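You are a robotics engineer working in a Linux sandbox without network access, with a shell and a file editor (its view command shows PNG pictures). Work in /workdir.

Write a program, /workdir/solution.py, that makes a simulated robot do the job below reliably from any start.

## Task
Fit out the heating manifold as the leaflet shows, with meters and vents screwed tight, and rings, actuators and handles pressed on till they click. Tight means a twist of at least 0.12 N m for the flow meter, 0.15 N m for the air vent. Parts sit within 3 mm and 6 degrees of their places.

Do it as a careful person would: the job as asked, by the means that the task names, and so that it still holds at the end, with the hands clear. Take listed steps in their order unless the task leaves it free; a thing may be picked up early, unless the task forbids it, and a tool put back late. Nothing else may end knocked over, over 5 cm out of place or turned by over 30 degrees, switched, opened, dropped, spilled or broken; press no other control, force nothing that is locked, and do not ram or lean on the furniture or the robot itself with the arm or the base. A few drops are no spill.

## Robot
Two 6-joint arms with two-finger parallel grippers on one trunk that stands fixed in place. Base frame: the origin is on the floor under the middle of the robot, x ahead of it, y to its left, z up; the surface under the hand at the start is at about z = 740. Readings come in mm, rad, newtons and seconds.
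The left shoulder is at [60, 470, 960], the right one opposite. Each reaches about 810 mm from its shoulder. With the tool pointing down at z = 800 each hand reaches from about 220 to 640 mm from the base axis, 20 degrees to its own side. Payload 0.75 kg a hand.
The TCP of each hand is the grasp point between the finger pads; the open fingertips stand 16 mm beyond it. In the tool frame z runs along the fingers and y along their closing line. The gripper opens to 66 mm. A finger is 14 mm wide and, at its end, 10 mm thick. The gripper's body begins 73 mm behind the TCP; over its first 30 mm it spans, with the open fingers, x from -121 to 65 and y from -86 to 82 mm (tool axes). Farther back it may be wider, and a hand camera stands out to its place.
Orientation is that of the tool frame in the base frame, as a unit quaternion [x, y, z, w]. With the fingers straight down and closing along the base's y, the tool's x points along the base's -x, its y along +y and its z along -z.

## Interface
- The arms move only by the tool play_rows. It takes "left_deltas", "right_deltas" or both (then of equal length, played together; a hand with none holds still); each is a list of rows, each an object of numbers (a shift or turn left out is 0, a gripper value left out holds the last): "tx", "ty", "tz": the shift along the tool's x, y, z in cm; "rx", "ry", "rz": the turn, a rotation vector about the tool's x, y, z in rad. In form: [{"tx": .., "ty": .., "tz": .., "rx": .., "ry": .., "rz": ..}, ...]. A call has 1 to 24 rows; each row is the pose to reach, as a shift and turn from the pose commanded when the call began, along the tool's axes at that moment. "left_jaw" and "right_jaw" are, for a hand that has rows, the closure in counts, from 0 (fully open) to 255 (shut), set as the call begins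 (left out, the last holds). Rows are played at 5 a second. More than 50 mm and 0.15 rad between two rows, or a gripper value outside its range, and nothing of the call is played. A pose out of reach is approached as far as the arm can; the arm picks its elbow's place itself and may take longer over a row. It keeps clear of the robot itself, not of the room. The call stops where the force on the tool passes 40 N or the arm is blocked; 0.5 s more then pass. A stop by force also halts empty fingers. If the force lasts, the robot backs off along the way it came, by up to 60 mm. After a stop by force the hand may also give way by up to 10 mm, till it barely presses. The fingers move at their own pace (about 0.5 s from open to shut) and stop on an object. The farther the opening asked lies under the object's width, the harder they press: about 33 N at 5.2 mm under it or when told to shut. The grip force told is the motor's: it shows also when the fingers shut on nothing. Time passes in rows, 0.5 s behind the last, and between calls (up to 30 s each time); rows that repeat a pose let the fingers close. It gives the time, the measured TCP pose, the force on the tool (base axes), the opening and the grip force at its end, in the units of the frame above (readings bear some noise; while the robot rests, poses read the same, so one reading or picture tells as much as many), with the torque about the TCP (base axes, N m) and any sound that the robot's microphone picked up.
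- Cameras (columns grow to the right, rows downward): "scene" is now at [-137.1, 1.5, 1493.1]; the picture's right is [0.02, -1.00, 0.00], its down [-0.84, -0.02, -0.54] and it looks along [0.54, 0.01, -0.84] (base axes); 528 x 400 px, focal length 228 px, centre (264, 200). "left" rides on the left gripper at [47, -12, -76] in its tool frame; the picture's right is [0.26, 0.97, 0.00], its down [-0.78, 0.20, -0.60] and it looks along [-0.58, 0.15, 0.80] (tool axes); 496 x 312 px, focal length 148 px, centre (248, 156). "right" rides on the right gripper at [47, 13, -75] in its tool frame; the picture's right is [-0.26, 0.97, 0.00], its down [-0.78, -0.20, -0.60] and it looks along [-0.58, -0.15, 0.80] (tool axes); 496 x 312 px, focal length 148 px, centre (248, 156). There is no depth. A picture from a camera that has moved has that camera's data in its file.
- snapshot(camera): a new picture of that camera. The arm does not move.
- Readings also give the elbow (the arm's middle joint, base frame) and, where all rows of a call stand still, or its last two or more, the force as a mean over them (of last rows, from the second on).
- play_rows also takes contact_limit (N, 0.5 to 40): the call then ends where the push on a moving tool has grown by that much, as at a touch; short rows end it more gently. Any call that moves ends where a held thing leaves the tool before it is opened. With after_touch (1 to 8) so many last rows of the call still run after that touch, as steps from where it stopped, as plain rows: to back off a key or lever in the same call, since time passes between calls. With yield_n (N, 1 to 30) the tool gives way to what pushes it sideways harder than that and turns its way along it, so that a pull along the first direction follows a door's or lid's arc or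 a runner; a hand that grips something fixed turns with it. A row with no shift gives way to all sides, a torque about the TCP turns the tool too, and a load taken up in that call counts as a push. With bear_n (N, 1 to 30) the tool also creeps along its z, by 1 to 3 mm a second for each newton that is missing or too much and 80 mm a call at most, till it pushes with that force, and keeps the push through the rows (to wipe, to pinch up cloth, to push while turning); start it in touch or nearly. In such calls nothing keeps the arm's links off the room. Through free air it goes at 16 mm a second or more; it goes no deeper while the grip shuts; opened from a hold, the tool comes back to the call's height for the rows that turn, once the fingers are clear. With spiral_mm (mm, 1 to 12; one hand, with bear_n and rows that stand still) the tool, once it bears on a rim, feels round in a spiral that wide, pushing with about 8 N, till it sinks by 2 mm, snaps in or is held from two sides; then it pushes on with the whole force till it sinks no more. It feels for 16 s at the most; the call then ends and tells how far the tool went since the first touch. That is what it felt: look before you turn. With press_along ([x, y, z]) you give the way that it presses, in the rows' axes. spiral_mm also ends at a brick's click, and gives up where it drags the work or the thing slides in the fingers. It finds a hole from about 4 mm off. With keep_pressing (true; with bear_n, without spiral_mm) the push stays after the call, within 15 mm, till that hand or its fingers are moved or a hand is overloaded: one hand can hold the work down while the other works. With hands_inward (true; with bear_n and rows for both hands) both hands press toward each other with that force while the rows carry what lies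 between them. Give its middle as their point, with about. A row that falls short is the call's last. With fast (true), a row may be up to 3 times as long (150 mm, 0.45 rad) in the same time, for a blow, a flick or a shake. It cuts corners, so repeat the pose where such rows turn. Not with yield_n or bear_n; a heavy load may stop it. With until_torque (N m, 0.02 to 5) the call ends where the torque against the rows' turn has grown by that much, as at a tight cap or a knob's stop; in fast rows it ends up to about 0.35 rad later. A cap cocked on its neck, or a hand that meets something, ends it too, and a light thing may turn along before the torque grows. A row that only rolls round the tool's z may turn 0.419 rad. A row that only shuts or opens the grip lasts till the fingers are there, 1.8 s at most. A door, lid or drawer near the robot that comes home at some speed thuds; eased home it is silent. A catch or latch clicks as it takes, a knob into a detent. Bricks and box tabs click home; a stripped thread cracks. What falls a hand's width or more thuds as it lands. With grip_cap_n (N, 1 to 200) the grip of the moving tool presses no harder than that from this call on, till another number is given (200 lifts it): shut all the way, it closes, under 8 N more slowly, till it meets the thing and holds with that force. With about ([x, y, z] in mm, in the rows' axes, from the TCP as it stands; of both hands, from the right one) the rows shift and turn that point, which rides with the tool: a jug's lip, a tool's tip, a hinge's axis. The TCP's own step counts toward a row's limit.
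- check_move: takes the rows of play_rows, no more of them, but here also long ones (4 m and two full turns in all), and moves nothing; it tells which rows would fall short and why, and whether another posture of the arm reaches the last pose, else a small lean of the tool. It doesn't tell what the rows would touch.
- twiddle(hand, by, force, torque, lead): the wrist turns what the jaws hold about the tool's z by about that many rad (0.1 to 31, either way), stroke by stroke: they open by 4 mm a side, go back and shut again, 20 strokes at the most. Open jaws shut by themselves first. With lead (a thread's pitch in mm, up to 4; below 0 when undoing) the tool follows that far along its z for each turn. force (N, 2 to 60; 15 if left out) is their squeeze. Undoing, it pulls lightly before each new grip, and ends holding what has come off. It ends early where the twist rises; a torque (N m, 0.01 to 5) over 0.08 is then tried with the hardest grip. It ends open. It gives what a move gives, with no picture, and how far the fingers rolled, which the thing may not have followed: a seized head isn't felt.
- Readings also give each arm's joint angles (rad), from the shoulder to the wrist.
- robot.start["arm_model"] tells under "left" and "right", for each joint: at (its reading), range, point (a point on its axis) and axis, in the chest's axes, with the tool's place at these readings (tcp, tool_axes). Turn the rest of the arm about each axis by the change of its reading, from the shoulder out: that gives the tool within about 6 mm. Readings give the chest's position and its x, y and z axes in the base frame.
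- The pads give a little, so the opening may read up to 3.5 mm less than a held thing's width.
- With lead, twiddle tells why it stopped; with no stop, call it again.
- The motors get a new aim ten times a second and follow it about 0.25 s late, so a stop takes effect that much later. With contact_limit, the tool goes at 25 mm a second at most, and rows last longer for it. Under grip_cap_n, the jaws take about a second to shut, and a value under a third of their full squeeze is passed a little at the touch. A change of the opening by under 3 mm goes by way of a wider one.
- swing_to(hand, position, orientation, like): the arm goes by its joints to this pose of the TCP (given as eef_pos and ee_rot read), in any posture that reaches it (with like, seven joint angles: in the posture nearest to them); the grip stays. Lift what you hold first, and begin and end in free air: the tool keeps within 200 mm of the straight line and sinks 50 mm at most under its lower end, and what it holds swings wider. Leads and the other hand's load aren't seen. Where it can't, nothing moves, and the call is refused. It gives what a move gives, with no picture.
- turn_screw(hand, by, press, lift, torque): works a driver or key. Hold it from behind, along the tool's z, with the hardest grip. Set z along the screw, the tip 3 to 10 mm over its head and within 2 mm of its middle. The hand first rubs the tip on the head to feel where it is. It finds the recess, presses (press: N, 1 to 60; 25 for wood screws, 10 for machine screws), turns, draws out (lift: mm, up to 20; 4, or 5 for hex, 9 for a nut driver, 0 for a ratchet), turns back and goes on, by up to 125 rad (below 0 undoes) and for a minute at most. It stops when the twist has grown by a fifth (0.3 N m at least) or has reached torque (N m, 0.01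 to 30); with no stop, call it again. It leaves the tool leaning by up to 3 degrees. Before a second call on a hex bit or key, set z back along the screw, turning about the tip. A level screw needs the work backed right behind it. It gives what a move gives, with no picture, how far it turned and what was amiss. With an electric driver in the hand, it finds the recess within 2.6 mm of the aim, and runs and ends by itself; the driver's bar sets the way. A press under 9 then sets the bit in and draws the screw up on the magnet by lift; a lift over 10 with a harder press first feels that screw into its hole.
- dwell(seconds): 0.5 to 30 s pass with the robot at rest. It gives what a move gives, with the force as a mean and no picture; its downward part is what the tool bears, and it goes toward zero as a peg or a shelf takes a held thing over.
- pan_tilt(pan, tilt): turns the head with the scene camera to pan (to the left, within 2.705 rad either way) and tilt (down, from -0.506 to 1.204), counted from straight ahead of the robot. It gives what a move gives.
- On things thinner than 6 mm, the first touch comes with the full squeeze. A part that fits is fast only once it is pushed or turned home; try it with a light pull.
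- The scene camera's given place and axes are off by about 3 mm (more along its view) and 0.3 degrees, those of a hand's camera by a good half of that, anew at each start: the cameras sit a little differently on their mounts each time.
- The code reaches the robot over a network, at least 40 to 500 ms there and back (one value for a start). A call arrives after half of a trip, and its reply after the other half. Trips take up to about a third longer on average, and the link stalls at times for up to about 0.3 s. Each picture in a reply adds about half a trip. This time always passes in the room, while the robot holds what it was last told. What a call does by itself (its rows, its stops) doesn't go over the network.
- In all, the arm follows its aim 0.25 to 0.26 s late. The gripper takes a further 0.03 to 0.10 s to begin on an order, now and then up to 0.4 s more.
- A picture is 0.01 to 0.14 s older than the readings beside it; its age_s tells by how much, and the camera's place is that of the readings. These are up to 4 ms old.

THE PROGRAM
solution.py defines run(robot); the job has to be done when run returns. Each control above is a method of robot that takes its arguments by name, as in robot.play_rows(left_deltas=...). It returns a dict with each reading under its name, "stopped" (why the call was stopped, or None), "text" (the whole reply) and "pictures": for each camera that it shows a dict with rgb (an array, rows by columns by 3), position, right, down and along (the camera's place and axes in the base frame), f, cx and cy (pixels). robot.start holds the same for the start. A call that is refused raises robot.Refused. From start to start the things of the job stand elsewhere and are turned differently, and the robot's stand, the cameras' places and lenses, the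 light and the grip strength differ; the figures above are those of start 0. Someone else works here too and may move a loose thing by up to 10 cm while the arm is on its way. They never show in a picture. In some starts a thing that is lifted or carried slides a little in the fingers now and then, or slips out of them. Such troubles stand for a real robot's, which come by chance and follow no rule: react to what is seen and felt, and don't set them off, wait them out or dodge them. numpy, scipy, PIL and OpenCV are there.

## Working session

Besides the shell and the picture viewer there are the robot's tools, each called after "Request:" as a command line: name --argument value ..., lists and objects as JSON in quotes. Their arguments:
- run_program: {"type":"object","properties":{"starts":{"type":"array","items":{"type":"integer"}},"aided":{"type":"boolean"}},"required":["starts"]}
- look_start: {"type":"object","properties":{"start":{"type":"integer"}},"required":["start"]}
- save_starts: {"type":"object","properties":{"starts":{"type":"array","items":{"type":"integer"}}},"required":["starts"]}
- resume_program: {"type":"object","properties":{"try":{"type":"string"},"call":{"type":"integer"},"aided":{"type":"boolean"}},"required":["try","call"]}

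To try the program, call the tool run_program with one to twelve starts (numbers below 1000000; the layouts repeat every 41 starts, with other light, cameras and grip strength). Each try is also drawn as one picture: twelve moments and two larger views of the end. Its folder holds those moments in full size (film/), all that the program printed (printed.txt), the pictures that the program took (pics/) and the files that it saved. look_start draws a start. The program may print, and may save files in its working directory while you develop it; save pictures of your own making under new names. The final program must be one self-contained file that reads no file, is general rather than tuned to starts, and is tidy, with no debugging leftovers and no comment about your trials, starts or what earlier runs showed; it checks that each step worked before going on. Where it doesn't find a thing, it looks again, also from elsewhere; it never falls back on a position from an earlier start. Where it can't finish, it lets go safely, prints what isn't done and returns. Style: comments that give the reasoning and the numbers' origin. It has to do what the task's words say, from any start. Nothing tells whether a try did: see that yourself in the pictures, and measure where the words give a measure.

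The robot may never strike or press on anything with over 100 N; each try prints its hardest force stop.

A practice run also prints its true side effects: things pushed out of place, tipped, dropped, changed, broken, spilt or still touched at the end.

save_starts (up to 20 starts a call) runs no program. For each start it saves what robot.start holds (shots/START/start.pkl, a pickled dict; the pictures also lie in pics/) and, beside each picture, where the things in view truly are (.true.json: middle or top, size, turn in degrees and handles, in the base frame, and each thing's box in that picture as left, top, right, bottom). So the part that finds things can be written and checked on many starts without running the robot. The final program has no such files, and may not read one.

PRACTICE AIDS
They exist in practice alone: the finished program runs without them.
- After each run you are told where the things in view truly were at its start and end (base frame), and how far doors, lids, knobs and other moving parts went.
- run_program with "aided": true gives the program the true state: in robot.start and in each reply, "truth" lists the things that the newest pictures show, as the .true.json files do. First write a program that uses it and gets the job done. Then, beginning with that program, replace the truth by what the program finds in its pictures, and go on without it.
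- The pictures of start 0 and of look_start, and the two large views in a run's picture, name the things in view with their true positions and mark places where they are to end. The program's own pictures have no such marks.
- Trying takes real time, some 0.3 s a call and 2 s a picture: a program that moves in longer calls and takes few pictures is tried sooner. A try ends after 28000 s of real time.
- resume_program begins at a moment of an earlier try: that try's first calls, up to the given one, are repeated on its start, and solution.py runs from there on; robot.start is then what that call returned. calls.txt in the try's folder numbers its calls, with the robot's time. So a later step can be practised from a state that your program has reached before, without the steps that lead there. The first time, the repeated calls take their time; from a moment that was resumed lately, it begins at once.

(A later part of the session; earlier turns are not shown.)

```bash
cd /workdir; tail -n 3 ml/f2.log; tail -n 3 ml/d2.log 2>/dev/null; ps aux | grep -E "fine.py|det.py" | grep -v grep | head; wc -l src/*.py; cat src/a_base.py src/b_arm.py
```

```text
20000 3654 fn 0.015 fp 0.031 |R 0.54 1.2% 1.9 0.9 |S 0.57 1.3% 2.2 1.4 |H 0.51 1.1% 2.1 1.0 |HR 0.61 1.1% 2.0 0.8 |M 0.53 1.5%  VAL |R 0.63 1.3% 2.4 1.1 |S 0.63 1.5% 2.5 1.5 |H 0.60 1.2% 2.6 1.3 |HR 0.80 1.3% 2.3 1.0 |M 0.53 2.0%
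21000 3817 fn 0.016 fp 0.029 |R 0.53 1.2% 1.9 0.9 |S 0.56 1.3% 2.2 1.4 |H 0.50 1.1% 2.1 0.9 |HR 0.60 1.1% 2.0 0.8 |M 0.52 1.6%  VAL |R 0.63 1.5% 2.3 0.9 |S 0.58 1.5% 2.4 1.4 |H 0.62 1.4% 2.8 1.2 |HR 0.75 1.6% 2.4 0.9 |M 0.57 2.2%
22000 3973 fn 0.015 fp 0.026 |R 0.52 1.1% 1.9 0.8 |S 0.55 1.2% 2.2 1.4 |H 0.50 1.1% 2.0 0.9 |HR 0.59 1.2% 1.9 0.8 |M 0.53 1.5%  VAL |R 0.61 1.4% 2.3 1.0 |S 0.58 1.6% 2.4 1.3 |H 0.58 1.3% 2.5 1.2 |HR 0.74 1.4% 2.3 1.0 |M 0.55 1.9%
   109 src/a_base.py
   305 src/b_arm.py
   107 src/c_calib.py
   129 src/d_kit.py
   164 src/e_net.py
   331 src/f_scene.py
   386 src/g_plan.py
   500 src/h_work.py
   193 src/i_job.py
  2224 total
import base64
import itertools
import zlib

import cv2
import numpy as np
from scipy.optimize import least_squares
from scipy.spatial.transform import Rotation

# Lengths are in mm, angles in rad, forces in N, all in the base frame.
TABLE_Z = 740.0
EX, EY, EZ = np.eye(3)
DEG = np.pi / 180


class Trouble(Exception):
    """A step did not work out; whoever catches this looks again and tries anew."""


def note(*words):
    """Reports progress."""
    print(*words)


# ---------------------------------------------------------------- geometry

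def unit(v):
    v = np.asarray(v, float)
    return v / np.maximum(np.linalg.norm(v, axis=-1, keepdims=True), 1e-12)


def norm(v):
    return np.linalg.norm(v, axis=-1)


def turn(rotvec):
    """Rotation matrices from rotation vectors."""
    return Rotation.from_rotvec(rotvec).as_matrix()


def rotvec(matrix):
    return Rotation.from_matrix(matrix).as_rotvec()


def angle(a, b):
    """The angle between two directions."""
    return np.arctan2(norm(np.cross(a, b)), np.sum(np.multiply(a, b), -1))


def swing(a, b):
    """The least rotation that takes direction a to direction b."""
    axis = np.cross(a, b)
    return turn(unit(axis if norm(axis) > 1e-9 else square_to(a)) * angle(a, b))


def square_to(a):
    """Some direction at right angles to a."""
    return unit(np.cross(a, EX if abs(a[0]) < 0.7 else EY))


def heading(azimuth):
    return np.stack([np.cos(azimuth), np.sin(azimuth), np.zeros_like(azimuth)], -1)


def pose(position=0.0, rotation=np.eye(3)):
    """4 x 4 poses from positions and rotation matrices; either may be a stack."""
    position, rotation = np.asarray(position, float), np.asarray(rotation)
    t = np.zeros(np.broadcast_shapes(position.shape[:-1], rotation.shape[:-2]) + (4, 4))
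    t[..., :3, :3], t[..., :3, 3], t[..., 3, 3] = rotation, position, 1
    return t


def inverse(t):
    back = np.swapaxes(t[..., :3, :3], -1, -2)
    return pose(-(back @ t[..., :3, 3:])[..., 0], back)


def apply(t, points):
    return np.asarray(points) @ np.swapaxes(t[..., :3, :3], -1, -2) + t[..., None, :3, 3]


def shifted(t, shift):
    return pose(t[..., :3, 3] + shift, t[..., :3, :3])


def tool_pose(position, along, closing):
    """The pose of a tool whose fingers point along one direction and close along the other."""
    z, y = np.broadcast_arrays(unit(along), closing)
    x = unit(np.cross(y, z))
    return pose(position, np.stack([x, np.cross(z, x), z], -1))


def pointing_down(position, yaw=0.0, lean=(0.0, 0.0)):
    """Fingers down, the hand's camera looking toward yaw; lean tips the fingers toward x and y."""
    t = tool_pose(position, -EZ, heading(yaw + np.pi / 2))
    return pose(position, turn([lean[1], -lean[0], 0]) @ t[:3, :3])


def between(a, b, fractions):
    """Poses on the straight way from pose a to pose b."""
    s = np.asarray(fractions, float)[:, None]
    return pose(a[:3, 3] + s * (b[:3, 3] - a[:3, 3]),
                a[:3, :3] @ turn(s * rotvec(a[:3, :3].T @ b[:3, :3])))


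def apart(a, b):
    """Distance and angle between poses."""
    trace = np.sum(a[..., :3, :3] * b[..., :3, :3], (-1, -2))
    return norm(a[..., :3, 3] - b[..., :3, 3]), np.arccos(np.clip((trace - 1) / 2, -1, 1))
from a_base import *  # DEV

# ---------------------------------------------------------------- the arms

# Link lengths, read off robot.start["arm_model"].
UPPER_ARM = np.array([60.0, 0.0, 300.0])
FOREARM = 300.0
WRIST_TO_TCP = 199.7
MOVING_JOINTS = [0, 1, 3, 4, 5, 6]     # the third of the seven readings is always 0
JOINT_LOW = np.array([-2.9, -1.7, 0.30, -2.9, -1.75, -3.02])      # a little inside the given ranges
JOINT_HIGH = np.array([2.9, 1.2, 3.0, 2.9, 2.15, 3.02])

# Measured with free moves all over the table: a joint ends SAG rad per N m of gravity torque past
# its command, and STICTION rad short of it in the direction in which it last moved.
SAG = np.array([0.0, 3.2, 2.5, 15.0, 12.0, 0.0]) * 1e-3
STICTION = np.array([4.0, 12.0, 7.5, 2.5, 1.5, 5.5]) * 1e-3

FULL_OPENING = 66.0
FINGER_TIP = 16.0                      # along the tool's z
PALM = -73.0

# Spread of an arm's unknowns from start to start: joint zeros (rad), tilt of its foot (rad),
# shift of its foot (mm), shift (mm) and turn (rad) of its camera on the mount.
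CALIBRATION_SPREAD = np.array([0.02] * 3 + [0.035] * 3 + [0.01] * 2 + [1.5] * 3 + [1.5] * 3 + [0.004] * 3)


def finger_half_width(z):
    """A finger at the tool's z: 14 wide and 10 thick at its tip, and growing toward its root."""
    return np.minimum(7 + 0.36 * (FINGER_TIP - z), 29)


def finger_thickness(z):
    return np.clip(3 + 0.45 * (FINGER_TIP - z), 10, 28)


def spin(axis, angles):
    """Rotation matrices about the y axis (1) or the z axis (2)."""
    c, s = np.cos(angles), np.sin(angles)
    i, j = (2, 0) if axis == 1 else (0, 1)
    r = np.zeros(np.shape(angles) + (3, 3))
    r[..., axis, axis], r[..., i, i], r[..., j, j], r[..., j, i], r[..., i, j] = 1, c, c, s, -s
    return r


class Kinematics:
    """One arm's geometry: as the robot reckons it ("nominal") and as it truly is."""

    def __init__(self, side, shoulder, mount):
        self.sign = 1.0 if side == "right" else -1.0     # the left arm's roll joints are mirrored
        self.shoulder = np.asarray(shoulder, float)
        self.mount = mount                               # the camera's given pose in the tool frame
        self.calibrate(np.zeros(len(CALIBRATION_SPREAD)))

    def calibrate(self, unknowns):
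        self.unknowns = unknowns
        self.zeros = unknowns[:6]
        tilt = turn([*unknowns[6:8], 0])
        self.foot = pose(self.shoulder + unknowns[8:11] - tilt @ self.shoulder, tilt)
        self.true_mount = pose(self.mount[:3, 3] + unknowns[11:14], turn(unknowns[14:17]) @ self.mount[:3, :3])

    def links(self, q):
        """Nominal elbow, wrist and tool pose."""
        q = np.asarray(q)
        upper = spin(2, self.sign * q[..., 0]) @ spin(1, q[..., 1])
        elbow = self.shoulder + upper @ UPPER_ARM
        fore = upper @ spin(1, q[..., 2])
        wrist = elbow + FOREARM * fore[..., 2]
        tool = fore @ spin(2, self.sign * q[..., 3]) @ spin(1, q[..., 4]) @ spin(2, self.sign * q[..., 5])
        return elbow, wrist, pose(wrist + WRIST_TO_TCP * tool[..., 2], tool)

    def nominal(self, q):
        return self.links(q)[2]

    def nominal_joints(self, t):
        """Joint angles (elbow up, wrist bent down) for nominal poses; NaN out of reach."""
        w = t[..., :3, 3] - WRIST_TO_TCP * t[..., :3, 2] - self.shoulder
        upper, crook = norm(UPPER_ARM), np.arctan2(UPPER_ARM[0], UPPER_ARM[2])
        cosine = (np.sum(w * w, -1) - upper ** 2 - FOREARM ** 2) / (2 * upper * FOREARM)
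        bend = np.arccos(np.where(np.abs(cosine) <= 1, cosine, np.nan))
        waist = np.arctan2(w[..., 1], w[..., 0])
        shoulder = (np.arctan2(norm(w[..., :2]), w[..., 2]) - crook
                    - np.arctan2(FOREARM * np.sin(bend), upper + FOREARM * np.cos(bend)))
        m = np.swapaxes(spin(2, waist) @ spin(1, shoulder + bend + crook), -1, -2) @ t[..., :3, :3]
        return np.stack([self.sign * waist, shoulder, bend + crook,
                         self.sign * np.arctan2(m[..., 1, 2], m[..., 0, 2]),
                         np.arccos(np.clip(m[..., 2, 2], -1, 1)),
                         self.sign * np.arctan2(m[..., 2, 1], -m[..., 2, 0])], -1)

    def true(self, q):
        """Where the tool truly is at these readings."""
        return self.foot @ self.nominal(q + self.zeros)

    def joints(self, t):
        """The readings at which the tool truly has these poses."""
        return self.nominal_joints(inverse(self.foot) @ t) - self.zeros

    def reaches(self, t):
        """Whether poses lie in the joints' ranges, away from the wrist's straight (singular) posture."""
        q = self.joints(t)
        return np.all((q >= JOINT_LOW) & (q <= JOINT_HIGH), -1) & (q[..., 4] > 0.25)

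    def camera(self, q):
        """Where the hand's camera truly is at these readings."""
        return self.true(q) @ self.true_mount

    def sharpen(self, q, t, angle_spread=6e-4):
        """Joint readings are coarse (steps of 1.5 mrad); the nominal pose t read with them (to 0.1 mm) refines them."""
        poses = self.nominal(q + np.vstack([np.zeros(6), 1e-5 * np.eye(6)]))
        misses = np.hstack([(poses[:, :3, 3] - t[:3, 3]) / 0.1, rotvec(poses[:, :3, :3] @ t[:3, :3].T) / angle_spread])
        slope = (misses[1:] - misses[0]) / 1e-5
        return q - np.linalg.solve(slope @ slope.T + np.eye(6) / 6e-4 ** 2, slope @ misses[0])

    def sag(self, q):
        """How far gravity pulls the joints past their commands (link masses of about 0.8, 0.5, 0.9 kg)."""
        elbow, wrist, tool = self.links(q)
        hand = wrist + 80 * tool[..., :3, 2]
        upper, fore = self.shoulder + 0.7 * (elbow - self.shoulder), elbow + 0.43 * (wrist - elbow)
        pitch = heading(self.sign * np.asarray(q)[..., 0] + np.pi / 2)
        roll = unit(wrist - elbow)

        def torque(axis, pivot, *masses):
            return sum(np.sum(np.cross(at - pivot, -9.81e-3 * kg * EZ) * axis, -1) for kg, at in masses)

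        shoulder = torque(pitch, self.shoulder, (0.8, upper), (0.5, fore), (0.9, hand))
        return SAG * np.stack([0 * shoulder, shoulder, torque(pitch, elbow, (0.5, fore), (0.9, hand)),
                               torque(self.sign * roll, wrist, (0.9, hand)),
                               torque(unit(np.cross(roll, tool[..., :3, 2])), wrist, (0.9, hand)), 0 * shoulder], -1)


def given_camera(picture):
    axes = np.array([picture["right"], picture["down"], picture["along"]]).T
    return pose(picture["position"], Rotation.from_matrix(axes).as_matrix())


def given_tool(reply, side):
    return pose(reply[side + "_eef_pos"], Rotation.from_quat(reply[side + "_ee_rot"]).as_matrix())


class View:
    """A hand camera's picture with the readings that place it."""

    def __init__(self, arm, picture):
        self.arm, self.opening, self.load = arm, arm.opening, arm.load
        self.rgb = np.asarray(picture["rgb"])
        self.f = picture["f"]
        self.centre = np.array([picture["cx"], picture["cy"]]) - 0.5     # pixel centres lie at whole numbers
        self.q = arm.sharpen(arm.q, given_camera(picture) @ inverse(arm.mount), 1e-4)
        self.place()

    def place(self):
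        self.camera = self.arm.camera(self.q)
        self.tool = self.arm.true(self.q)
        self.eye = self.camera[:3, 3]

    def project(self, points):
        """Pixels and depths of points."""
        local = (np.asarray(points) - self.eye) @ self.camera[:3, :3]
        depth = local[..., 2]
        return local[..., :2] / np.maximum(depth, 1e-3)[..., None] * self.f + self.centre, depth

    def rays(self, pixels):
        xy = (np.asarray(pixels) - self.centre) / self.f
        return unit(np.concatenate([xy, np.ones_like(xy[..., :1])], -1) @ self.camera[:3, :3].T)

    def shows(self, point, within):
        pixel, depth = self.project(point)
        return depth > 0 and norm(point - self.eye) < within and np.all(np.abs(pixel - self.centre) < self.centre - 5)

    def hides(self, point):
        """Whether a finger, or what the fingers hold, is in front of a point."""
        sight = apply(inverse(self.tool), self.eye + np.arange(20, 150, 5)[:, None] * unit(point - self.eye))
        x, y, z = np.abs(sight[:, 0]), np.abs(sight[:, 1]) - self.opening / 2, sight[:, 2]
        if np.any((z < FINGER_TIP + 3) & (x < finger_half_width(z) + 3) & (y > -3) & (y < finger_thickness(z) + 3)):
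            return True
        return self.load is not None and self.load.kind.contains(apply(inverse(self.load.pose), sight), 3).any()


class Arm(Kinematics):
    """Moves one arm to true poses, making up for its sag and friction."""

    def __init__(self, robot, side):
        chest = np.array(robot.start["chest position"]).round()
        super().__init__(side, chest + robot.start["arm_model"][side]["point"][1],
                         inverse(given_tool(robot.start, side)) @ given_camera(robot.start["pictures"][side]))
        self.robot, self.side = robot, side
        self.jaw, self.load, self.clicked = 0, None, False
        self.read(robot.start)
        self.forget_command()

    def read(self, reply):
        self.reply = reply
        self.listen(reply)
        self.opening = reply[self.side + "_width"]
        self.force = np.array(reply[self.side + "_ft_force"])
        self.moment = np.array(reply[self.side + "_moment"])
        self.q = self.sharpen(np.array(reply[self.side + "_joint angles"])[MOVING_JOINTS], given_tool(reply, self.side))
        return reply

    def listen(self, reply):
        self.clicked |= any(sound in reply["text"].partition("heard")[2] for sound in ("snap", "click"))

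    @property
    def tool(self):
        return self.true(self.q)

    def forget_command(self):
        """After a stop the command is unknown; take the one that would hold the arm where it is."""
        self.command = self.q - self.sag(self.q)
        self.command_known = False

    def look(self):
        reply = self.robot.snapshot(camera=self.side)
        self.listen(reply)
        return View(self, reply["pictures"][self.side])

    def restate_command(self):
        """Rows count from the last command, so an unknown one is first replaced by the only absolute order there is."""
        if self.command_known:
            return
        t = self.nominal(self.command)
        self.read(self.robot.swing_to(hand=self.side, position=t[:3, 3].tolist(),
                                      orientation=Rotation.from_matrix(t[:3, :3]).as_quat().tolist(),
                                      like=np.insert(self.command, 2, 0).tolist()))
        self.command_known = not self.reply["stopped"]

    def rows(self, commands, pace=0.13, **options):
        """Plays joint commands, in rows of at most 45 mm and pace rad; returns why it was stopped, or None."""
        commands = np.vstack([self.command, commands])
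        distances, rotations = apart(self.nominal(commands[:-1]), self.nominal(commands[1:]))
        counts = np.maximum(distances / 45, rotations / pace).astype(int) + 1
        commands = np.vstack([np.linspace(a, b, count + 1)[1:] for a, b, count in zip(commands, commands[1:], counts)])
        per_call = min(24, int(3 / pace))     # a call's whole turn stays under half a turn
        for first in range(0, len(commands), per_call):
            batch = commands[first:first + per_call]
            rows = [dict(zip(("tx", "ty", "tz", "rx", "ry", "rz"), (*(t[:3, 3] / 10).tolist(), *rotvec(t[:3, :3]).tolist())))
                    for t in inverse(self.nominal(self.command)) @ self.nominal(batch)]
            self.read(self.robot.play_rows(**{self.side + "_deltas": rows, self.side + "_jaw": self.jaw}, **options))
            self.command = batch[-1]
            if self.reply["stopped"] or "bear_n" in options:
                self.forget_command()
                break
        return self.reply["stopped"]

    def follow(self, path, **options):
        """Takes the joints through a path of readings; returns why it was stopped, or None."""
        self.restate_command()
        path = np.asarray(path)
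        lead = STICTION * np.tanh(np.diff(np.vstack([self.q, path]), axis=0) / 0.001)
        commands = path - self.sag(path) + lead
        # The arm creeps on for most of a second; the last command is held, so that readings and pictures show it at rest.
        return self.rows(np.vstack([commands, commands[-1], commands[-1]]), **options)

    def line(self, goal, step=25.0):
        """Joint readings on the straight way to a pose, at most step mm and 0.1 rad apart."""
        distance, rotation = apart(self.tool, goal)
        count = max(1, int(np.ceil(max(distance / step, rotation / 0.1))))
        path = self.joints(between(self.tool, goal, np.arange(1, count + 1) / count))
        if not np.all(np.abs(np.diff(np.vstack([self.q, path]), axis=0)) < 0.6):
            raise Trouble("a pose is out of reach")
        return path

    def move(self, goal, step=25.0, **options):
        return self.follow(self.line(goal, step), **options)

    def edge(self, goal, step=25.0):
        """A short move. A joint that already leans the right way keeps its lead, so the errors of SAG drop out."""
        self.restate_command()
        path = self.line(goal, step)
        short, slack = path[-1] - self.q, self.command + self.sag(self.q) - self.q
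        lead = np.sign(short) * np.clip(np.sign(short) * slack, 0.9 * STICTION, 1.5 * STICTION + 0.005)
        commands = np.where(np.abs(short) > 7e-4, path - self.sag(path) + lead, self.command)
        return self.rows(np.vstack([commands, commands[-1], commands[-1]]))

    def settle(self, goal, along, tolerance=0.6, leeway=1.4):
        """Nudges the tool till it is within a tolerance of a line through the goal, and within a leeway along it.

        The joints stick and slip by a millimetre or two, so that may take several goes.
        """
        for nudge in range(8):
            miss, eased = self.tool[:3, 3] - goal[:3, 3], max(1, nudge / 4)
            level = abs(miss @ along) < leeway * eased
            if level and norm(np.cross(miss, along)) < tolerance * eased and apart(self.tool, goal)[1] < 0.014 * eased:
                return
            if norm(self.force) > 17:      # more than friction explains: it bears on something
                return
            if self.edge(shifted(goal, level * (miss @ along) * along)):
                raise Trouble("a nudge was stopped: %s" % self.reply["stopped"])

    def roll(self, by, pace, **options):
        """Turns the tool about its z and leaves the other joints' commands alone; returns how far it went."""
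        self.restate_command()
        before = self.q[5]
        self.rows(self.command + by * self.sign * np.eye(6)[5], pace, **options)
        return (self.q[5] - before) * self.sign

    def stay(self, count=1, **options):
        return self.rows(np.tile(self.command, (count, 1)), **options)

    def aim_jaws(self, opening):
        """Sets the opening that the fingers take during the next rows."""
        self.jaw = int(round(np.clip(255 * (1 - opening / FULL_OPENING), 0, 255)))

    def grip(self, opening):
        self.aim_jaws(opening)
        self.stay()
```

```bash
cd /workdir; cat src/c_calib.py src/d_kit.py src/e_net.py
```

```text
from b_arm import *  # DEV

# ---------------------------------------------------------------- calibration on the table's cloth
#
# The readings are off by some mm and degrees, anew at each start. The cloth is flat and mottled, so
# two pictures of the same spot tell how far their cameras are off against each other. Some thousand
# such pairs fix each arm's joint zeros, foot and camera mount.

PLAN_CORNER = np.array([880.0, 700.0])     # far left corner of the plan view
PLAN_SHAPE = (480, 940)
PLAN_STEP = 1.5                            # mm a pixel
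PATCH = 14                                 # half a patch's side, in plan pixels


def cloth_mask(rgb):
    """Pixels of the cloth, which stays green under any of the room's colour casts."""
    r, g, b = cv2.split(cv2.GaussianBlur(rgb.astype(np.float32), (0, 0), 0.8) + 1)
    green = (g > 1.08 * r) & (g < 2.4 * r) & (g > 0.95 * b) & (g < 1.8 * b) & (g > 30) & (g < 250)
    return cv2.erode(green.astype(np.uint8), np.ones((5, 5))).astype(np.float32)


def plan_points(cells):
    """Table points at (row, column) cells of the plan view."""
    xy = PLAN_CORNER - PLAN_STEP * np.asarray(cells)
    return np.concatenate([xy, np.full_like(xy[..., :1], TABLE_Z)], -1)


def cloth_plan(view):
    """The cloth's mottle as seen from straight above, and where the picture shows it."""
    points = plan_points(np.moveaxis(np.indices(PLAN_SHAPE), 0, -1))
    mask = cloth_mask(view.rgb)
    light = np.log(view.rgb.sum(2, dtype=np.float32) + 3)
    plan = cv2.remap(np.dstack([light * mask, mask]), view.project(points)[0].astype(np.float32), None, cv2.INTER_CUBIC)
    # The mottle is 2 to 7 mm in size; shadows are coarser, the camera's grain is finer.
    fine, coarse = (cv2.GaussianBlur(plan, (0, 0), mm / PLAN_STEP) for mm in (2, 7))
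    mottle = fine[..., 0] / np.maximum(fine[..., 1], 1e-3) - coarse[..., 0] / np.maximum(coarse[..., 1], 1e-3)
    seen = (plan[..., 1] > 0.95) & (norm(points[..., :2] - view.eye[:2]) < 1.6 * (view.eye[2] - TABLE_Z))
    return np.clip(mottle, -0.04, 0.04) * seen, cv2.blur(seen.astype(np.float32), (2 * PATCH + 1,) * 2)


def cloth_matches(views, search):
    """Rows of (view, other view, pixel, other pixel) that show the same spot of cloth."""
    plans = [cloth_plan(view) for view in views]
    reach, found = PATCH + search, []
    for i, (mottle, cover) in enumerate(plans):
        for r, c in np.argwhere(cover[reach:-reach:20, reach:-reach:20] > 0.8) * 20 + reach:
            patch = mottle[r - PATCH:r + PATCH + 1, c - PATCH:c + PATCH + 1]
            others = [j % len(views) for j in range(i + 1, i + len(views)) if plans[j % len(views)][1][r, c] > 0.6]
            for j in others[::len(others) // 5 + 1]:
                score = cv2.matchTemplate(plans[j][0][r - reach:r + reach + 1, c - reach:c + reach + 1],
                                          patch, cv2.TM_CCORR_NORMED)
                _, best, _, (u, v) = cv2.minMaxLoc(score)
                if best > 0.55 and 0 < min(u, v) and max(u, v) < 2 * search:
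                    cell = [r - search + v + peak_offset(score[v - 1:v + 2, u]),
                            c - search + u + peak_offset(score[v, u - 1:u + 2])]
                    found.append([i, j, *views[i].project(plan_points([r, c]))[0],
                                  *views[j].project(plan_points(cell))[0]])
    return np.array(found).reshape(-1, 6)


def peak_offset(three):
    """Where a parabola through three samples has its top."""
    return (three[2] - three[0]) / max(2 * (2 * three[1] - three[0] - three[2]), 1e-6)


def calibrate(arms, views):
    """Fits the arms' unknowns to the pictures; returns the number of agreeing pairs and their median miss."""
    size = len(CALIBRATION_SPREAD)
    q = np.array([v.q for v in views])
    owner = np.array([arms.index(v.arm) for v in views])
    x = np.concatenate([arm.unknowns / CALIBRATION_SPREAD for arm in arms])
    for search, scales in ((32, (8.0, 2.0)), (8, (1.0,)), (4, (0.7,))):
        matches = cloth_matches(views, search)
        if len(matches) < 200:
            return 0, np.inf
        matches = matches[::len(matches) // 4000 + 1]
        index = matches[:, :2].astype(int)
        xy = (matches[:, 2:].reshape(-1, 2, 2) - views[0].centre) / np.array([v.f for v in views])[index][..., None]
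        rays = np.concatenate([xy, np.ones_like(xy[..., :1])], -1)[..., None]

        def misses(x):
            cameras = np.empty((len(views), 4, 4))
            for k, arm in enumerate(arms):
                arm.calibrate(x[k * size:(k + 1) * size] * CALIBRATION_SPREAD)
                cameras[owner == k] = arm.camera(q[owner == k])
            eye, ray = cameras[index, :3, 3], (cameras[index, :3, :3] @ rays)[..., 0]
            spot = eye[..., :2] + ray[..., :2] * (TABLE_Z - eye[..., 2:]) / ray[..., 2:]
            return spot[:, 0] - spot[:, 1]

        for scale in np.repeat(scales, 3):
            # Reweighting sheds false matches. Pairs share their pictures' errors, so they count for
            # about a tenth of what their number would say.
            weight = 0.3 / scale / np.sqrt(1 + (norm(misses(x)) / scale) ** 2)[:, None] ** 2
            x = least_squares(lambda x: np.concatenate([(misses(x) * weight).ravel(), x]), x, max_nfev=2).x
        miss = norm(misses(x))
        for view in views:
            view.place()
    return int(np.sum(miss < 2)), float(np.median(miss))


def cloth_edge(views):
    """The x at which the cloth, and so the table, begins."""
    points = plan_points(np.moveaxis(np.indices(PLAN_SHAPE), 0, -1)[:, 300:600:10])
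    cloth = sum(cv2.remap(cloth_mask(view.rgb), view.project(points)[0].astype(np.float32), None, cv2.INTER_NEAREST)
                * (norm(points - view.eye) < 400) for view in views)
    covered = np.mean(cloth > 1, 1) > 0.4
    return points[np.flatnonzero(covered)[-1], 0, 0] if covered.any() else points[-1, 0, 0]
from c_calib import *  # DEV

# ---------------------------------------------------------------- the kit's shapes
#
# All sizes were measured in the hand cameras' pictures. A solid is the 32 corners of a prism.

def post(radius, low, high, at=(0.0, 0.0)):
    """An upright cylinder."""
    rim = radius * heading(np.arange(16) * np.pi / 8) + [*at, 0]
    return np.vstack([rim + low * EZ, rim + high * EZ])


def block(xs, ys, zs):
    """A box between two x, two y and two z."""
    return np.tile([[x, y, z] for x in xs for y in ys for z in zs], (4, 1)).astype(float)


class Kind:
    """A kind of loose part. Its frame sits at its middle, z from foot to top, y along a handle's wings.

    stack: its sections as (radius, from, to), measured from the foot; for a handle, half its
    thickness and half its span take the radius' place.
    holds: heights above the foot at which the fingers may take it, the best first.
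    rests: tilts (degrees) at which it stays on a table, each with how little use that is for fitting it.
    """

    def __init__(self, index, name, stack, holds, rests):
        self.index, self.name, self.holds, self.rests = index, name, holds, rests
        self.winged = len(stack[0]) == 4
        self.length = max(section[-1] for section in stack)
        self.stack = np.array(stack, float)
        self.stack[:, -2:] -= self.length / 2
        self.solids = np.array([block((-s[0], s[0]), (-s[1], s[1]), s[2:]) if self.winged else post(*s)
                                for s in self.stack])
        self.points = np.unique(self.solids.reshape(-1, 3), axis=0)
        self.radius = norm(self.points[:, :2]).max()
        steps = 2 if self.winged else 36
        self.symmetries = pose(np.zeros(3), turn(np.arange(steps)[:, None] * 2 * np.pi / steps * EZ))

    def lowest(self, rotation):
        """How far its lowest point lies under its middle."""
        return -(rotation[..., 2, :] @ self.points.T).min(-1)

    def contains(self, points, margin):
        """Which points, given in its frame, lie in it or within a margin of it."""
        x, y, z = np.asarray(points).T
        return np.any([(np.maximum(abs(x) - s[0], abs(y) - s[1]) if self.winged else np.hypot(x, y) - s[0]) < margin
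                       for s in self.stack] & (z > self.stack[:, -2:-1] - margin) & (z < self.stack[:, -1:] + margin), 0)


HANDLE_STACK = [(6.5, 7.5, 0, 17), (4, 26, 7, 21)]
METER = Kind(0, "flow meter", [(9.5, 0, 13.5), (13, 13.5, 21), (9.75, 21, 36), (7, 36, 72)], (48, 56, 66, 30, 17, 3), {0: 0, 95: 2})
RING = Kind(1, "lock ring", [(14.5, 0, 13)], (6.5, 9), {0: 0})
INSERT = Kind(2, "valve insert", [(9.3, 0, 13.5), (11.4, 13.5, 23), (5, 23, 31)], (17, 20), {0: 0, 81: 2, 147: 6})
ACTUATOR = Kind(3, "actuator", [(19.5, 0, 52.5)], (36, 24), {0: 0, 90: 2, 180: 4})
VENT = Kind(4, "air vent", [(7.75, 0, 12.5), (11, 12.5, 21), (15.2, 21, 59), (4.25, 59, 67)], (40, 52, 27), {0: 0.3, 87: 2})
THERMOMETER = Kind(5, "thermometer", [(4.25, 0, 21.5), (19, 21.5, 34)], (27, 30, 9), {0: 0.8, 56: 0.8, 90: 2, 180: 4})
BLUE_HANDLE = Kind(6, "blue handle", HANDLE_STACK, (12, 8, 16), {0: 0, 90: 2, 180: 4})
RED_HANDLE = Kind(7, "red handle", HANDLE_STACK, (12, 8, 16), {0: 0, 90: 2, 180: 4})
CAP = Kind(8, "inlet cap", [(19, 0, 20)], (10, 13), {0: 0, 90: 0.5, 180: 4})
KINDS = [METER, RING, INSERT, ACTUATOR, VENT, THERMOMETER, BLUE_HANDLE, RED_HANDLE, CAP]

# What else the nets know, numbered on from the kinds: the tops of the manifold's ports, wells and
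# stems, its two ends, the board's sleeves, small packs, and a foot corner of a standing leaflet.
PORT, WELL, STEM, INLET, PLUG, SLEEVE, PACK, CORNER = range(9, 17)
CLASSES = 17

# The manifold's frame lies on the table under the middle ports. x runs along the bars, away from
# the inlets; the blue bar lies at y = -48 and z = 60, the red one at y = 48 and z = 80.
BLUE_BAR, RED_BAR = BARS = np.array([[0, -48.0, 60], [0, 48.0, 80]])
LOOPS = (50, 0, -50)

# Each bar's features as (class, place along the bar, top above its axis, radius).
BAR_FEATURES = ([(PORT, x, 34, 14.5) for x in LOOPS] + [(PORT, 100, 34, 12), (WELL, -100, 42, 9),
                (STEM, -153, 41, 4), (INLET, -194, 0, 0), (PLUG, 127, 0, 0)])
MANIFOLD_MARKS = [(mark, bar + [x, 0, top]) for bar in BARS for mark, x, top, _ in BAR_FEATURES]
MANIFOLD_SOLIDS = np.array(
    [post(radius, 0, bar[2] + top, (x, bar[1])) for bar in BARS for _, x, top, radius in BAR_FEATURES if radius]
    + [post(9, 0, bar[2] + 32, (-153, bar[1])) for bar in BARS]
    + [block(xs, bar[1] + np.array([-r, r]), (0, bar[2] + r)) for bar in BARS
       for xs, r in (((-194, -177), 16.5), ((-177, 130), 21))]
    + [block((x - 14, x + 14), (-96, 96), (0, 7)) for x in (-85, 85)])

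# The kit's board has its frame on the table under its middle. Sleeves as (x, y, radius, top).
BOARD_HALF = np.array([132.5, 170.0])
BOARD_HEIGHT = 14.0
SLEEVES = ([(x, y, 13.5, 30) for x in (36, -32) for y in (134, 76.5, 19)]
           + [(104, y, 12, 30) for y in (-76, -139.5)] + [(36, y, 8.5, 37) for y in (-55, -129)])
BOARD_MARKS = [(SLEEVE, pose([x, y, top])) for x, y, _, top in SLEEVES]
BOARD_SOLIDS = np.array([block(*np.outer(BOARD_HALF, [-1, 1]), (0, BOARD_HEIGHT))]
                        + [post(radius, 0, top, (x, y)) for x, y, radius, top in SLEEVES])

# A leaflet is a tent card, 420 wide, 193 deep and 265 high: here a stair that encloses it, with x
# along its foot from a corner and y toward its back.
LEAFLET_SOLIDS = np.array([block((-5, 425), (96.5 * z / 265 - 14, 200), (0, z + 8)) for z in np.linspace(20, 265, 13)])

TRUNK_FRONT = 130.0


class Seat:
    """A part's place on the manifold.

    middle: where the part's middle ends up. entry: the length over which it slides in a close fit.
    guide: the length before that over which it passes loosely over something.
    thread: the last part of the entry, which is covered by screwing. torque: what counts as tight.
    """

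    def __init__(self, kind, bar, along, height, entry, guide=0.0, clicks=False, thread=0.0, torque=0.0):
        self.kind, self.entry, self.mouth = kind, entry, entry + guide
        self.clicks, self.thread, self.torque = clicks, thread, torque
        self.name = "%s on the %s bar at %d" % (kind.name, "red" if bar[1] > 0 else "blue", along)
        self.middle = bar + [along, 0, height]
        # Caps point out of the inlets; the others stand upright, handles in line with their bar.
        self.local = pose(self.middle, turn(-np.pi / 2 * EY if kind is CAP else np.pi / 2 * EZ))
        self.filled = False      # a part sits here
        self.done = False        # ... and is known to be home, clicked in or screwed tight
        self.turned = 0.0        # how far it has been screwed in


def leaflet_steps():
    """The seats in the leaflet's order."""
    return ([Seat(METER, RED_BAR, x, 56, 14, thread=5, torque=0.12) for x in LOOPS]
            + [Seat(RING, RED_BAR, x, 48, 14.5, guide=36, clicks=True) for x in LOOPS]
            + [Seat(INSERT, BLUE_BAR, x, 36, 13.5) for x in LOOPS]
            + [Seat(ACTUATOR, BLUE_BAR, x, 52, 9, guide=17, clicks=True) for x in LOOPS]
            + [Seat(VENT, bar, 100, 54, 13.5, thread=4, torque=0.15) for bar in BARS[::-1]]
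            + [Seat(THERMOMETER, bar, -100, 38, 21) for bar in BARS[::-1]]
            + [Seat(kind, bar, -153, 41, 10.5, clicks=True) for kind, bar in zip((BLUE_HANDLE, RED_HANDLE), BARS)]
            + [Seat(CAP, bar, -187.5, 0, 16.5) for bar in BARS[::-1]])
from d_kit import *  # DEV

# ---------------------------------------------------------------- finding things in a picture
#
# Two small convolutional nets, trained on pictures of the kit, do the seeing: the finder proposes
# where things are, and the refiner corrects a guessed pose from a cut-out around it.

class Net:
    """A layer (weights, biases) folds square cells into one; (weights, biases, weights) is a residual block."""

    def __init__(self, layers):
        self.layers = layers

    def __call__(self, pictures, conditions):
        x = pictures.astype(np.float32) * np.float32(4 / 255) - np.float32(1.8)
        for weights, biases, *back in self.layers:
            count, rows, columns, depth = x.shape
            side = round((len(weights) / depth) ** 0.5)
            if back:
                padded = np.pad(x, ((0, 0), (side // 2,) * 2, (side // 2,) * 2, (0, 0)))
                cells = np.lib.stride_tricks.sliding_window_view(padded, (side, side), (1, 2)).transpose(0, 1, 2, 4, 5, 3)
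            else:
                cells = x.reshape(count, rows // side, side, columns // side, side, depth).swapaxes(2, 3)
            y = (cells.reshape(-1, len(weights)) @ weights).reshape(*cells.shape[:3], -1)
            y += (conditions.astype(np.float32) @ biases)[:, None, None]
            x = x + (np.maximum(y, 0).reshape(-1, y.shape[3]) @ back[0]).reshape(x.shape) if back else y
        return x


def chart_rays(points, distance):
    """Rays (in the chart's axes) through points of a stereographic chart, given in pixels from its middle.

    This projection keeps shapes, so a part looks alike anywhere in the wide picture; things at
    the given distance get one pixel a millimetre.
    """
    p = points / (2 * distance)
    stretch = 1 + p[..., :1] ** 2 + p[..., 1:] ** 2
    return np.concatenate([2 * p, 2 - stretch], -1) / stretch


def chart(view, axes, distance, points):
    """The picture redrawn at these points of a chart about the ray axes[:, 2]."""
    rays = chart_rays(points, np.float32(distance)) @ (axes.T @ view.camera[:3, :3]).astype(np.float32)
    source = rays[..., :2] / np.maximum(rays[..., 2:], 0.05) * np.float32(view.f) + view.centre.astype(np.float32)
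    return cv2.remap(view.rgb, source, None, cv2.INTER_LINEAR)


def pixel_grid(corner, size):
    return np.dstack(np.meshgrid(*(np.arange(n, dtype=np.float32) + np.float32(c) for c, n in zip(corner, size))))


def is_winged(mark):
    return (mark == BLUE_HANDLE.index) | (mark == RED_HANDLE.index)


class Sighting:
    """A pose of a thing of class mark. weight and axis_weight are the inverse covariances of middle and axis."""

    def __init__(self, mark, middle, axis=EZ, wing=EY, spread=10.0, axis_spread=1.0):
        self.mark, self.middle, self.axis, self.wing = mark, middle, axis, wing
        self.weight, self.axis_weight = np.eye(3) / spread ** 2, np.eye(3) / axis_spread ** 2
        self.evidence = -3.0     # the finder's log odds for it
        self.seen = 0.0          # how sure the refiner is that the thing is there
        self.blur = 0.0          # how unsure it is of the pose, for choosing between two readings

    @property
    def pose(self):
        """A round part's y is taken level, as fingers can best close on it that way."""
        return tool_pose(self.middle, self.axis, self.wing if is_winged(self.mark) else np.cross(EZ, self.axis) + 1e-6 * EY)


class Eyes:
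    # Pixels a millimetre in the refiner's cut-out, so that each class about fills it.
    ZOOM = np.array([0.76, 1.6, 1.5, 0.88, 0.8, 1.15, 1.02, 1.02, 1.25, 1.3, 1.5, 1.5, 1.0, 1.0, 1.3, 0.6, 0.7])
    CUT_OUT = pixel_grid((-31.5, -31.5), (64, 64))
    CONE = 55 * DEG      # the finder looks this far from straight down

    def __init__(self):
        self.finder, self.refiner = map(Net, unpack_nets())

    def propose(self, view):
        """Rough poses of whatever the picture shows."""
        axes, distance = np.diag([1.0, -1.0, -1.0]), 1.1 * (view.eye[2] - TABLE_Z - 35)
        rays = view.rays(pixel_grid((0, 0), np.array(view.rgb.shape[1::-1]) // 8 + 1) * 8).reshape(-1, 3) @ axes
        rays = rays[rays[:, 2] > np.cos(self.CONE)]
        if len(rays) < 100:
            return []
        points = 2 * distance * rays[:, :2] / (1 + rays[:, 2:])
        points = pixel_grid(points.min(0), (np.ptp(points, axis=0) // 8 + 2) * 8)
        out = self.finder(chart(view, axes, distance, points)[None], np.ones((1, 1)))[0]
        # For each cell of 8 x 8 pixels and each class: evidence, shift, scale, axis, doubled wing angle.
        out = out.reshape(*out.shape[:2], CLASSES, 9)
        evidence = np.ascontiguousarray(out[..., 0])
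        found = []
        for row, column, mark in np.argwhere((evidence > -1.5) & (evidence == cv2.dilate(evidence, np.ones((3, 3))))):
            o = out[row, column, mark].astype(float)
            ray = chart_rays(points[8 * row, 8 * column] + 3.5 + 8 * o[1:3], distance)
            local, half = axes @ swing(EZ, ray), np.arctan2(o[8], o[7]) / 2
            wing, sight = local @ heading(half), axes @ ray
            found.append(Sighting(mark, view.eye + sight * distance * 2 / (1 + ray[2]) * np.exp(-o[3] / 5),
                                  unit(local @ o[4:7]), unit(wing - sight * wing[2] / sight[2])))
            found[-1].evidence = o[0]
        return found

    def refine(self, view, guesses, rounds=2):
        """Corrected sightings, one for each guess."""
        for _ in range(rounds):
            guesses = [better for first in range(0, len(guesses), 8) for better in self.correct(view, guesses[first:first + 8])]
        return guesses

    def best_reading(self, view, kind, poses):
        """The surest and sharpest sighting of a part from several guessed poses, of which the first is the likeliest."""
        def surprise(s):
            # A ring is the same either way up, and both ends of a cap look alike from the side.
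            return norm(s.middle - poses[0][:3, 3]) / 12 + {RING: 0, CAP: 1.6}.get(kind, 0.5) * angle(s.axis, poses[0][:3, 2])

        sightings = self.refine(view, [Sighting(kind.index, t[:3, 3], t[:3, 2], t[:3, 1]) for t in poses], 4)
        return min(sightings, key=lambda s: s.blur - 4 * np.log(s.seen) + surprise(s) - 0.5 * (s is sightings[0]))

    def correct(self, view, guesses):
        """One round. Each cut-out is turned so that the guessed axis points up, and is also read mirrored."""
        pictures, conditions, charts = [], [], []
        for guess in guesses:
            ray, distance, mark = unit(guess.middle - view.eye), norm(guess.middle - view.eye), guess.mark
            axis = -guess.axis if mark == RING.index and guess.axis @ ray > 0 else guess.axis
            down = unit((np.cross(ray, guess.wing) if is_winged(mark) else ray * (axis @ ray) - axis) + 1e-6 * square_to(ray))
            down = -down if down @ axis > 0 else down
            axes = np.column_stack([np.cross(down, ray), down, ray])
            picture = chart(view, axes, distance * self.ZOOM[mark], self.CUT_OUT)
            a, w = axis @ axes, guess.wing @ axes * is_winged(mark)
            w = -w if w[0] < 0 else w
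            for mirror in (1, -1):
                condition = np.zeros(3 * CLASSES + 4)
                condition[mark:3 * CLASSES:CLASSES] = 1, a[1], a[2]
                condition[-4:] = mirror * a[0], w[0], mirror * w[2], 100 / distance - 0.6
                pictures.append(picture[:, ::mirror])
                conditions.append(condition)
            charts.append((axes, distance, a, w))
        out = self.refiner(np.array(pictures), np.array(conditions)).reshape(len(guesses), 2, -1).astype(float)
        # Outputs: evidence, shift (in 4 pixels), log range (in 1/12), change of axis and of wing
        # (in 1/4), and the log spreads of shift, range, axis across the ray and axis along it.
        out[:, 1, [1, 4, 8, 9]] *= -1
        better = []
        for guess, (axes, distance, a, w), o in zip(guesses, charts, out.mean(1)):
            zoom, mark = self.ZOOM[guess.mark], guess.mark
            distance_now = distance * np.exp(np.clip(o[3] / 12, -0.3, 0.3))
            s = Sighting(mark, view.eye + axes @ chart_rays(4 * o[1:3], distance * zoom) * distance_now, guess.axis)
            if not PORT <= mark <= PACK:
                s.axis = unit(axes @ (a + o[4:7] / 4))
            if is_winged(mark):
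                s.wing = unit(axes @ (w + o[7:10] / 4))
            # The calibration leaves 0.3 mm and 0.15 degrees, on top of what the net expects of itself.
            spread = np.exp(np.clip(o[10:] - 1.5, -5, 2))
            across = np.hypot(3 * spread[0] / zoom, 0.3 + 0.0025 * distance)
            s.weight = axes / np.array([across, across, distance * np.hypot(spread[1] / 9, 0.012)]) ** 2 @ axes.T
            s.axis_weight = axes / np.hypot(spread[[2, 2, 3]] / 4, 0.02) ** 2 @ axes.T
            s.evidence, s.seen, s.blur = guess.evidence, 1 / (1 + np.exp(-np.clip(o[0], -20, 20))), o[10:].sum()
            better.append(s)
        return better


def unpack_nets():  # DEV
    import pickle, os  # DEV
    return [pickle.load(open('/workdir/ml/' + n, 'rb')) for n in os.environ.get('NETS', 'D.pkl,F.pkl').split(',')]  # DEV
```

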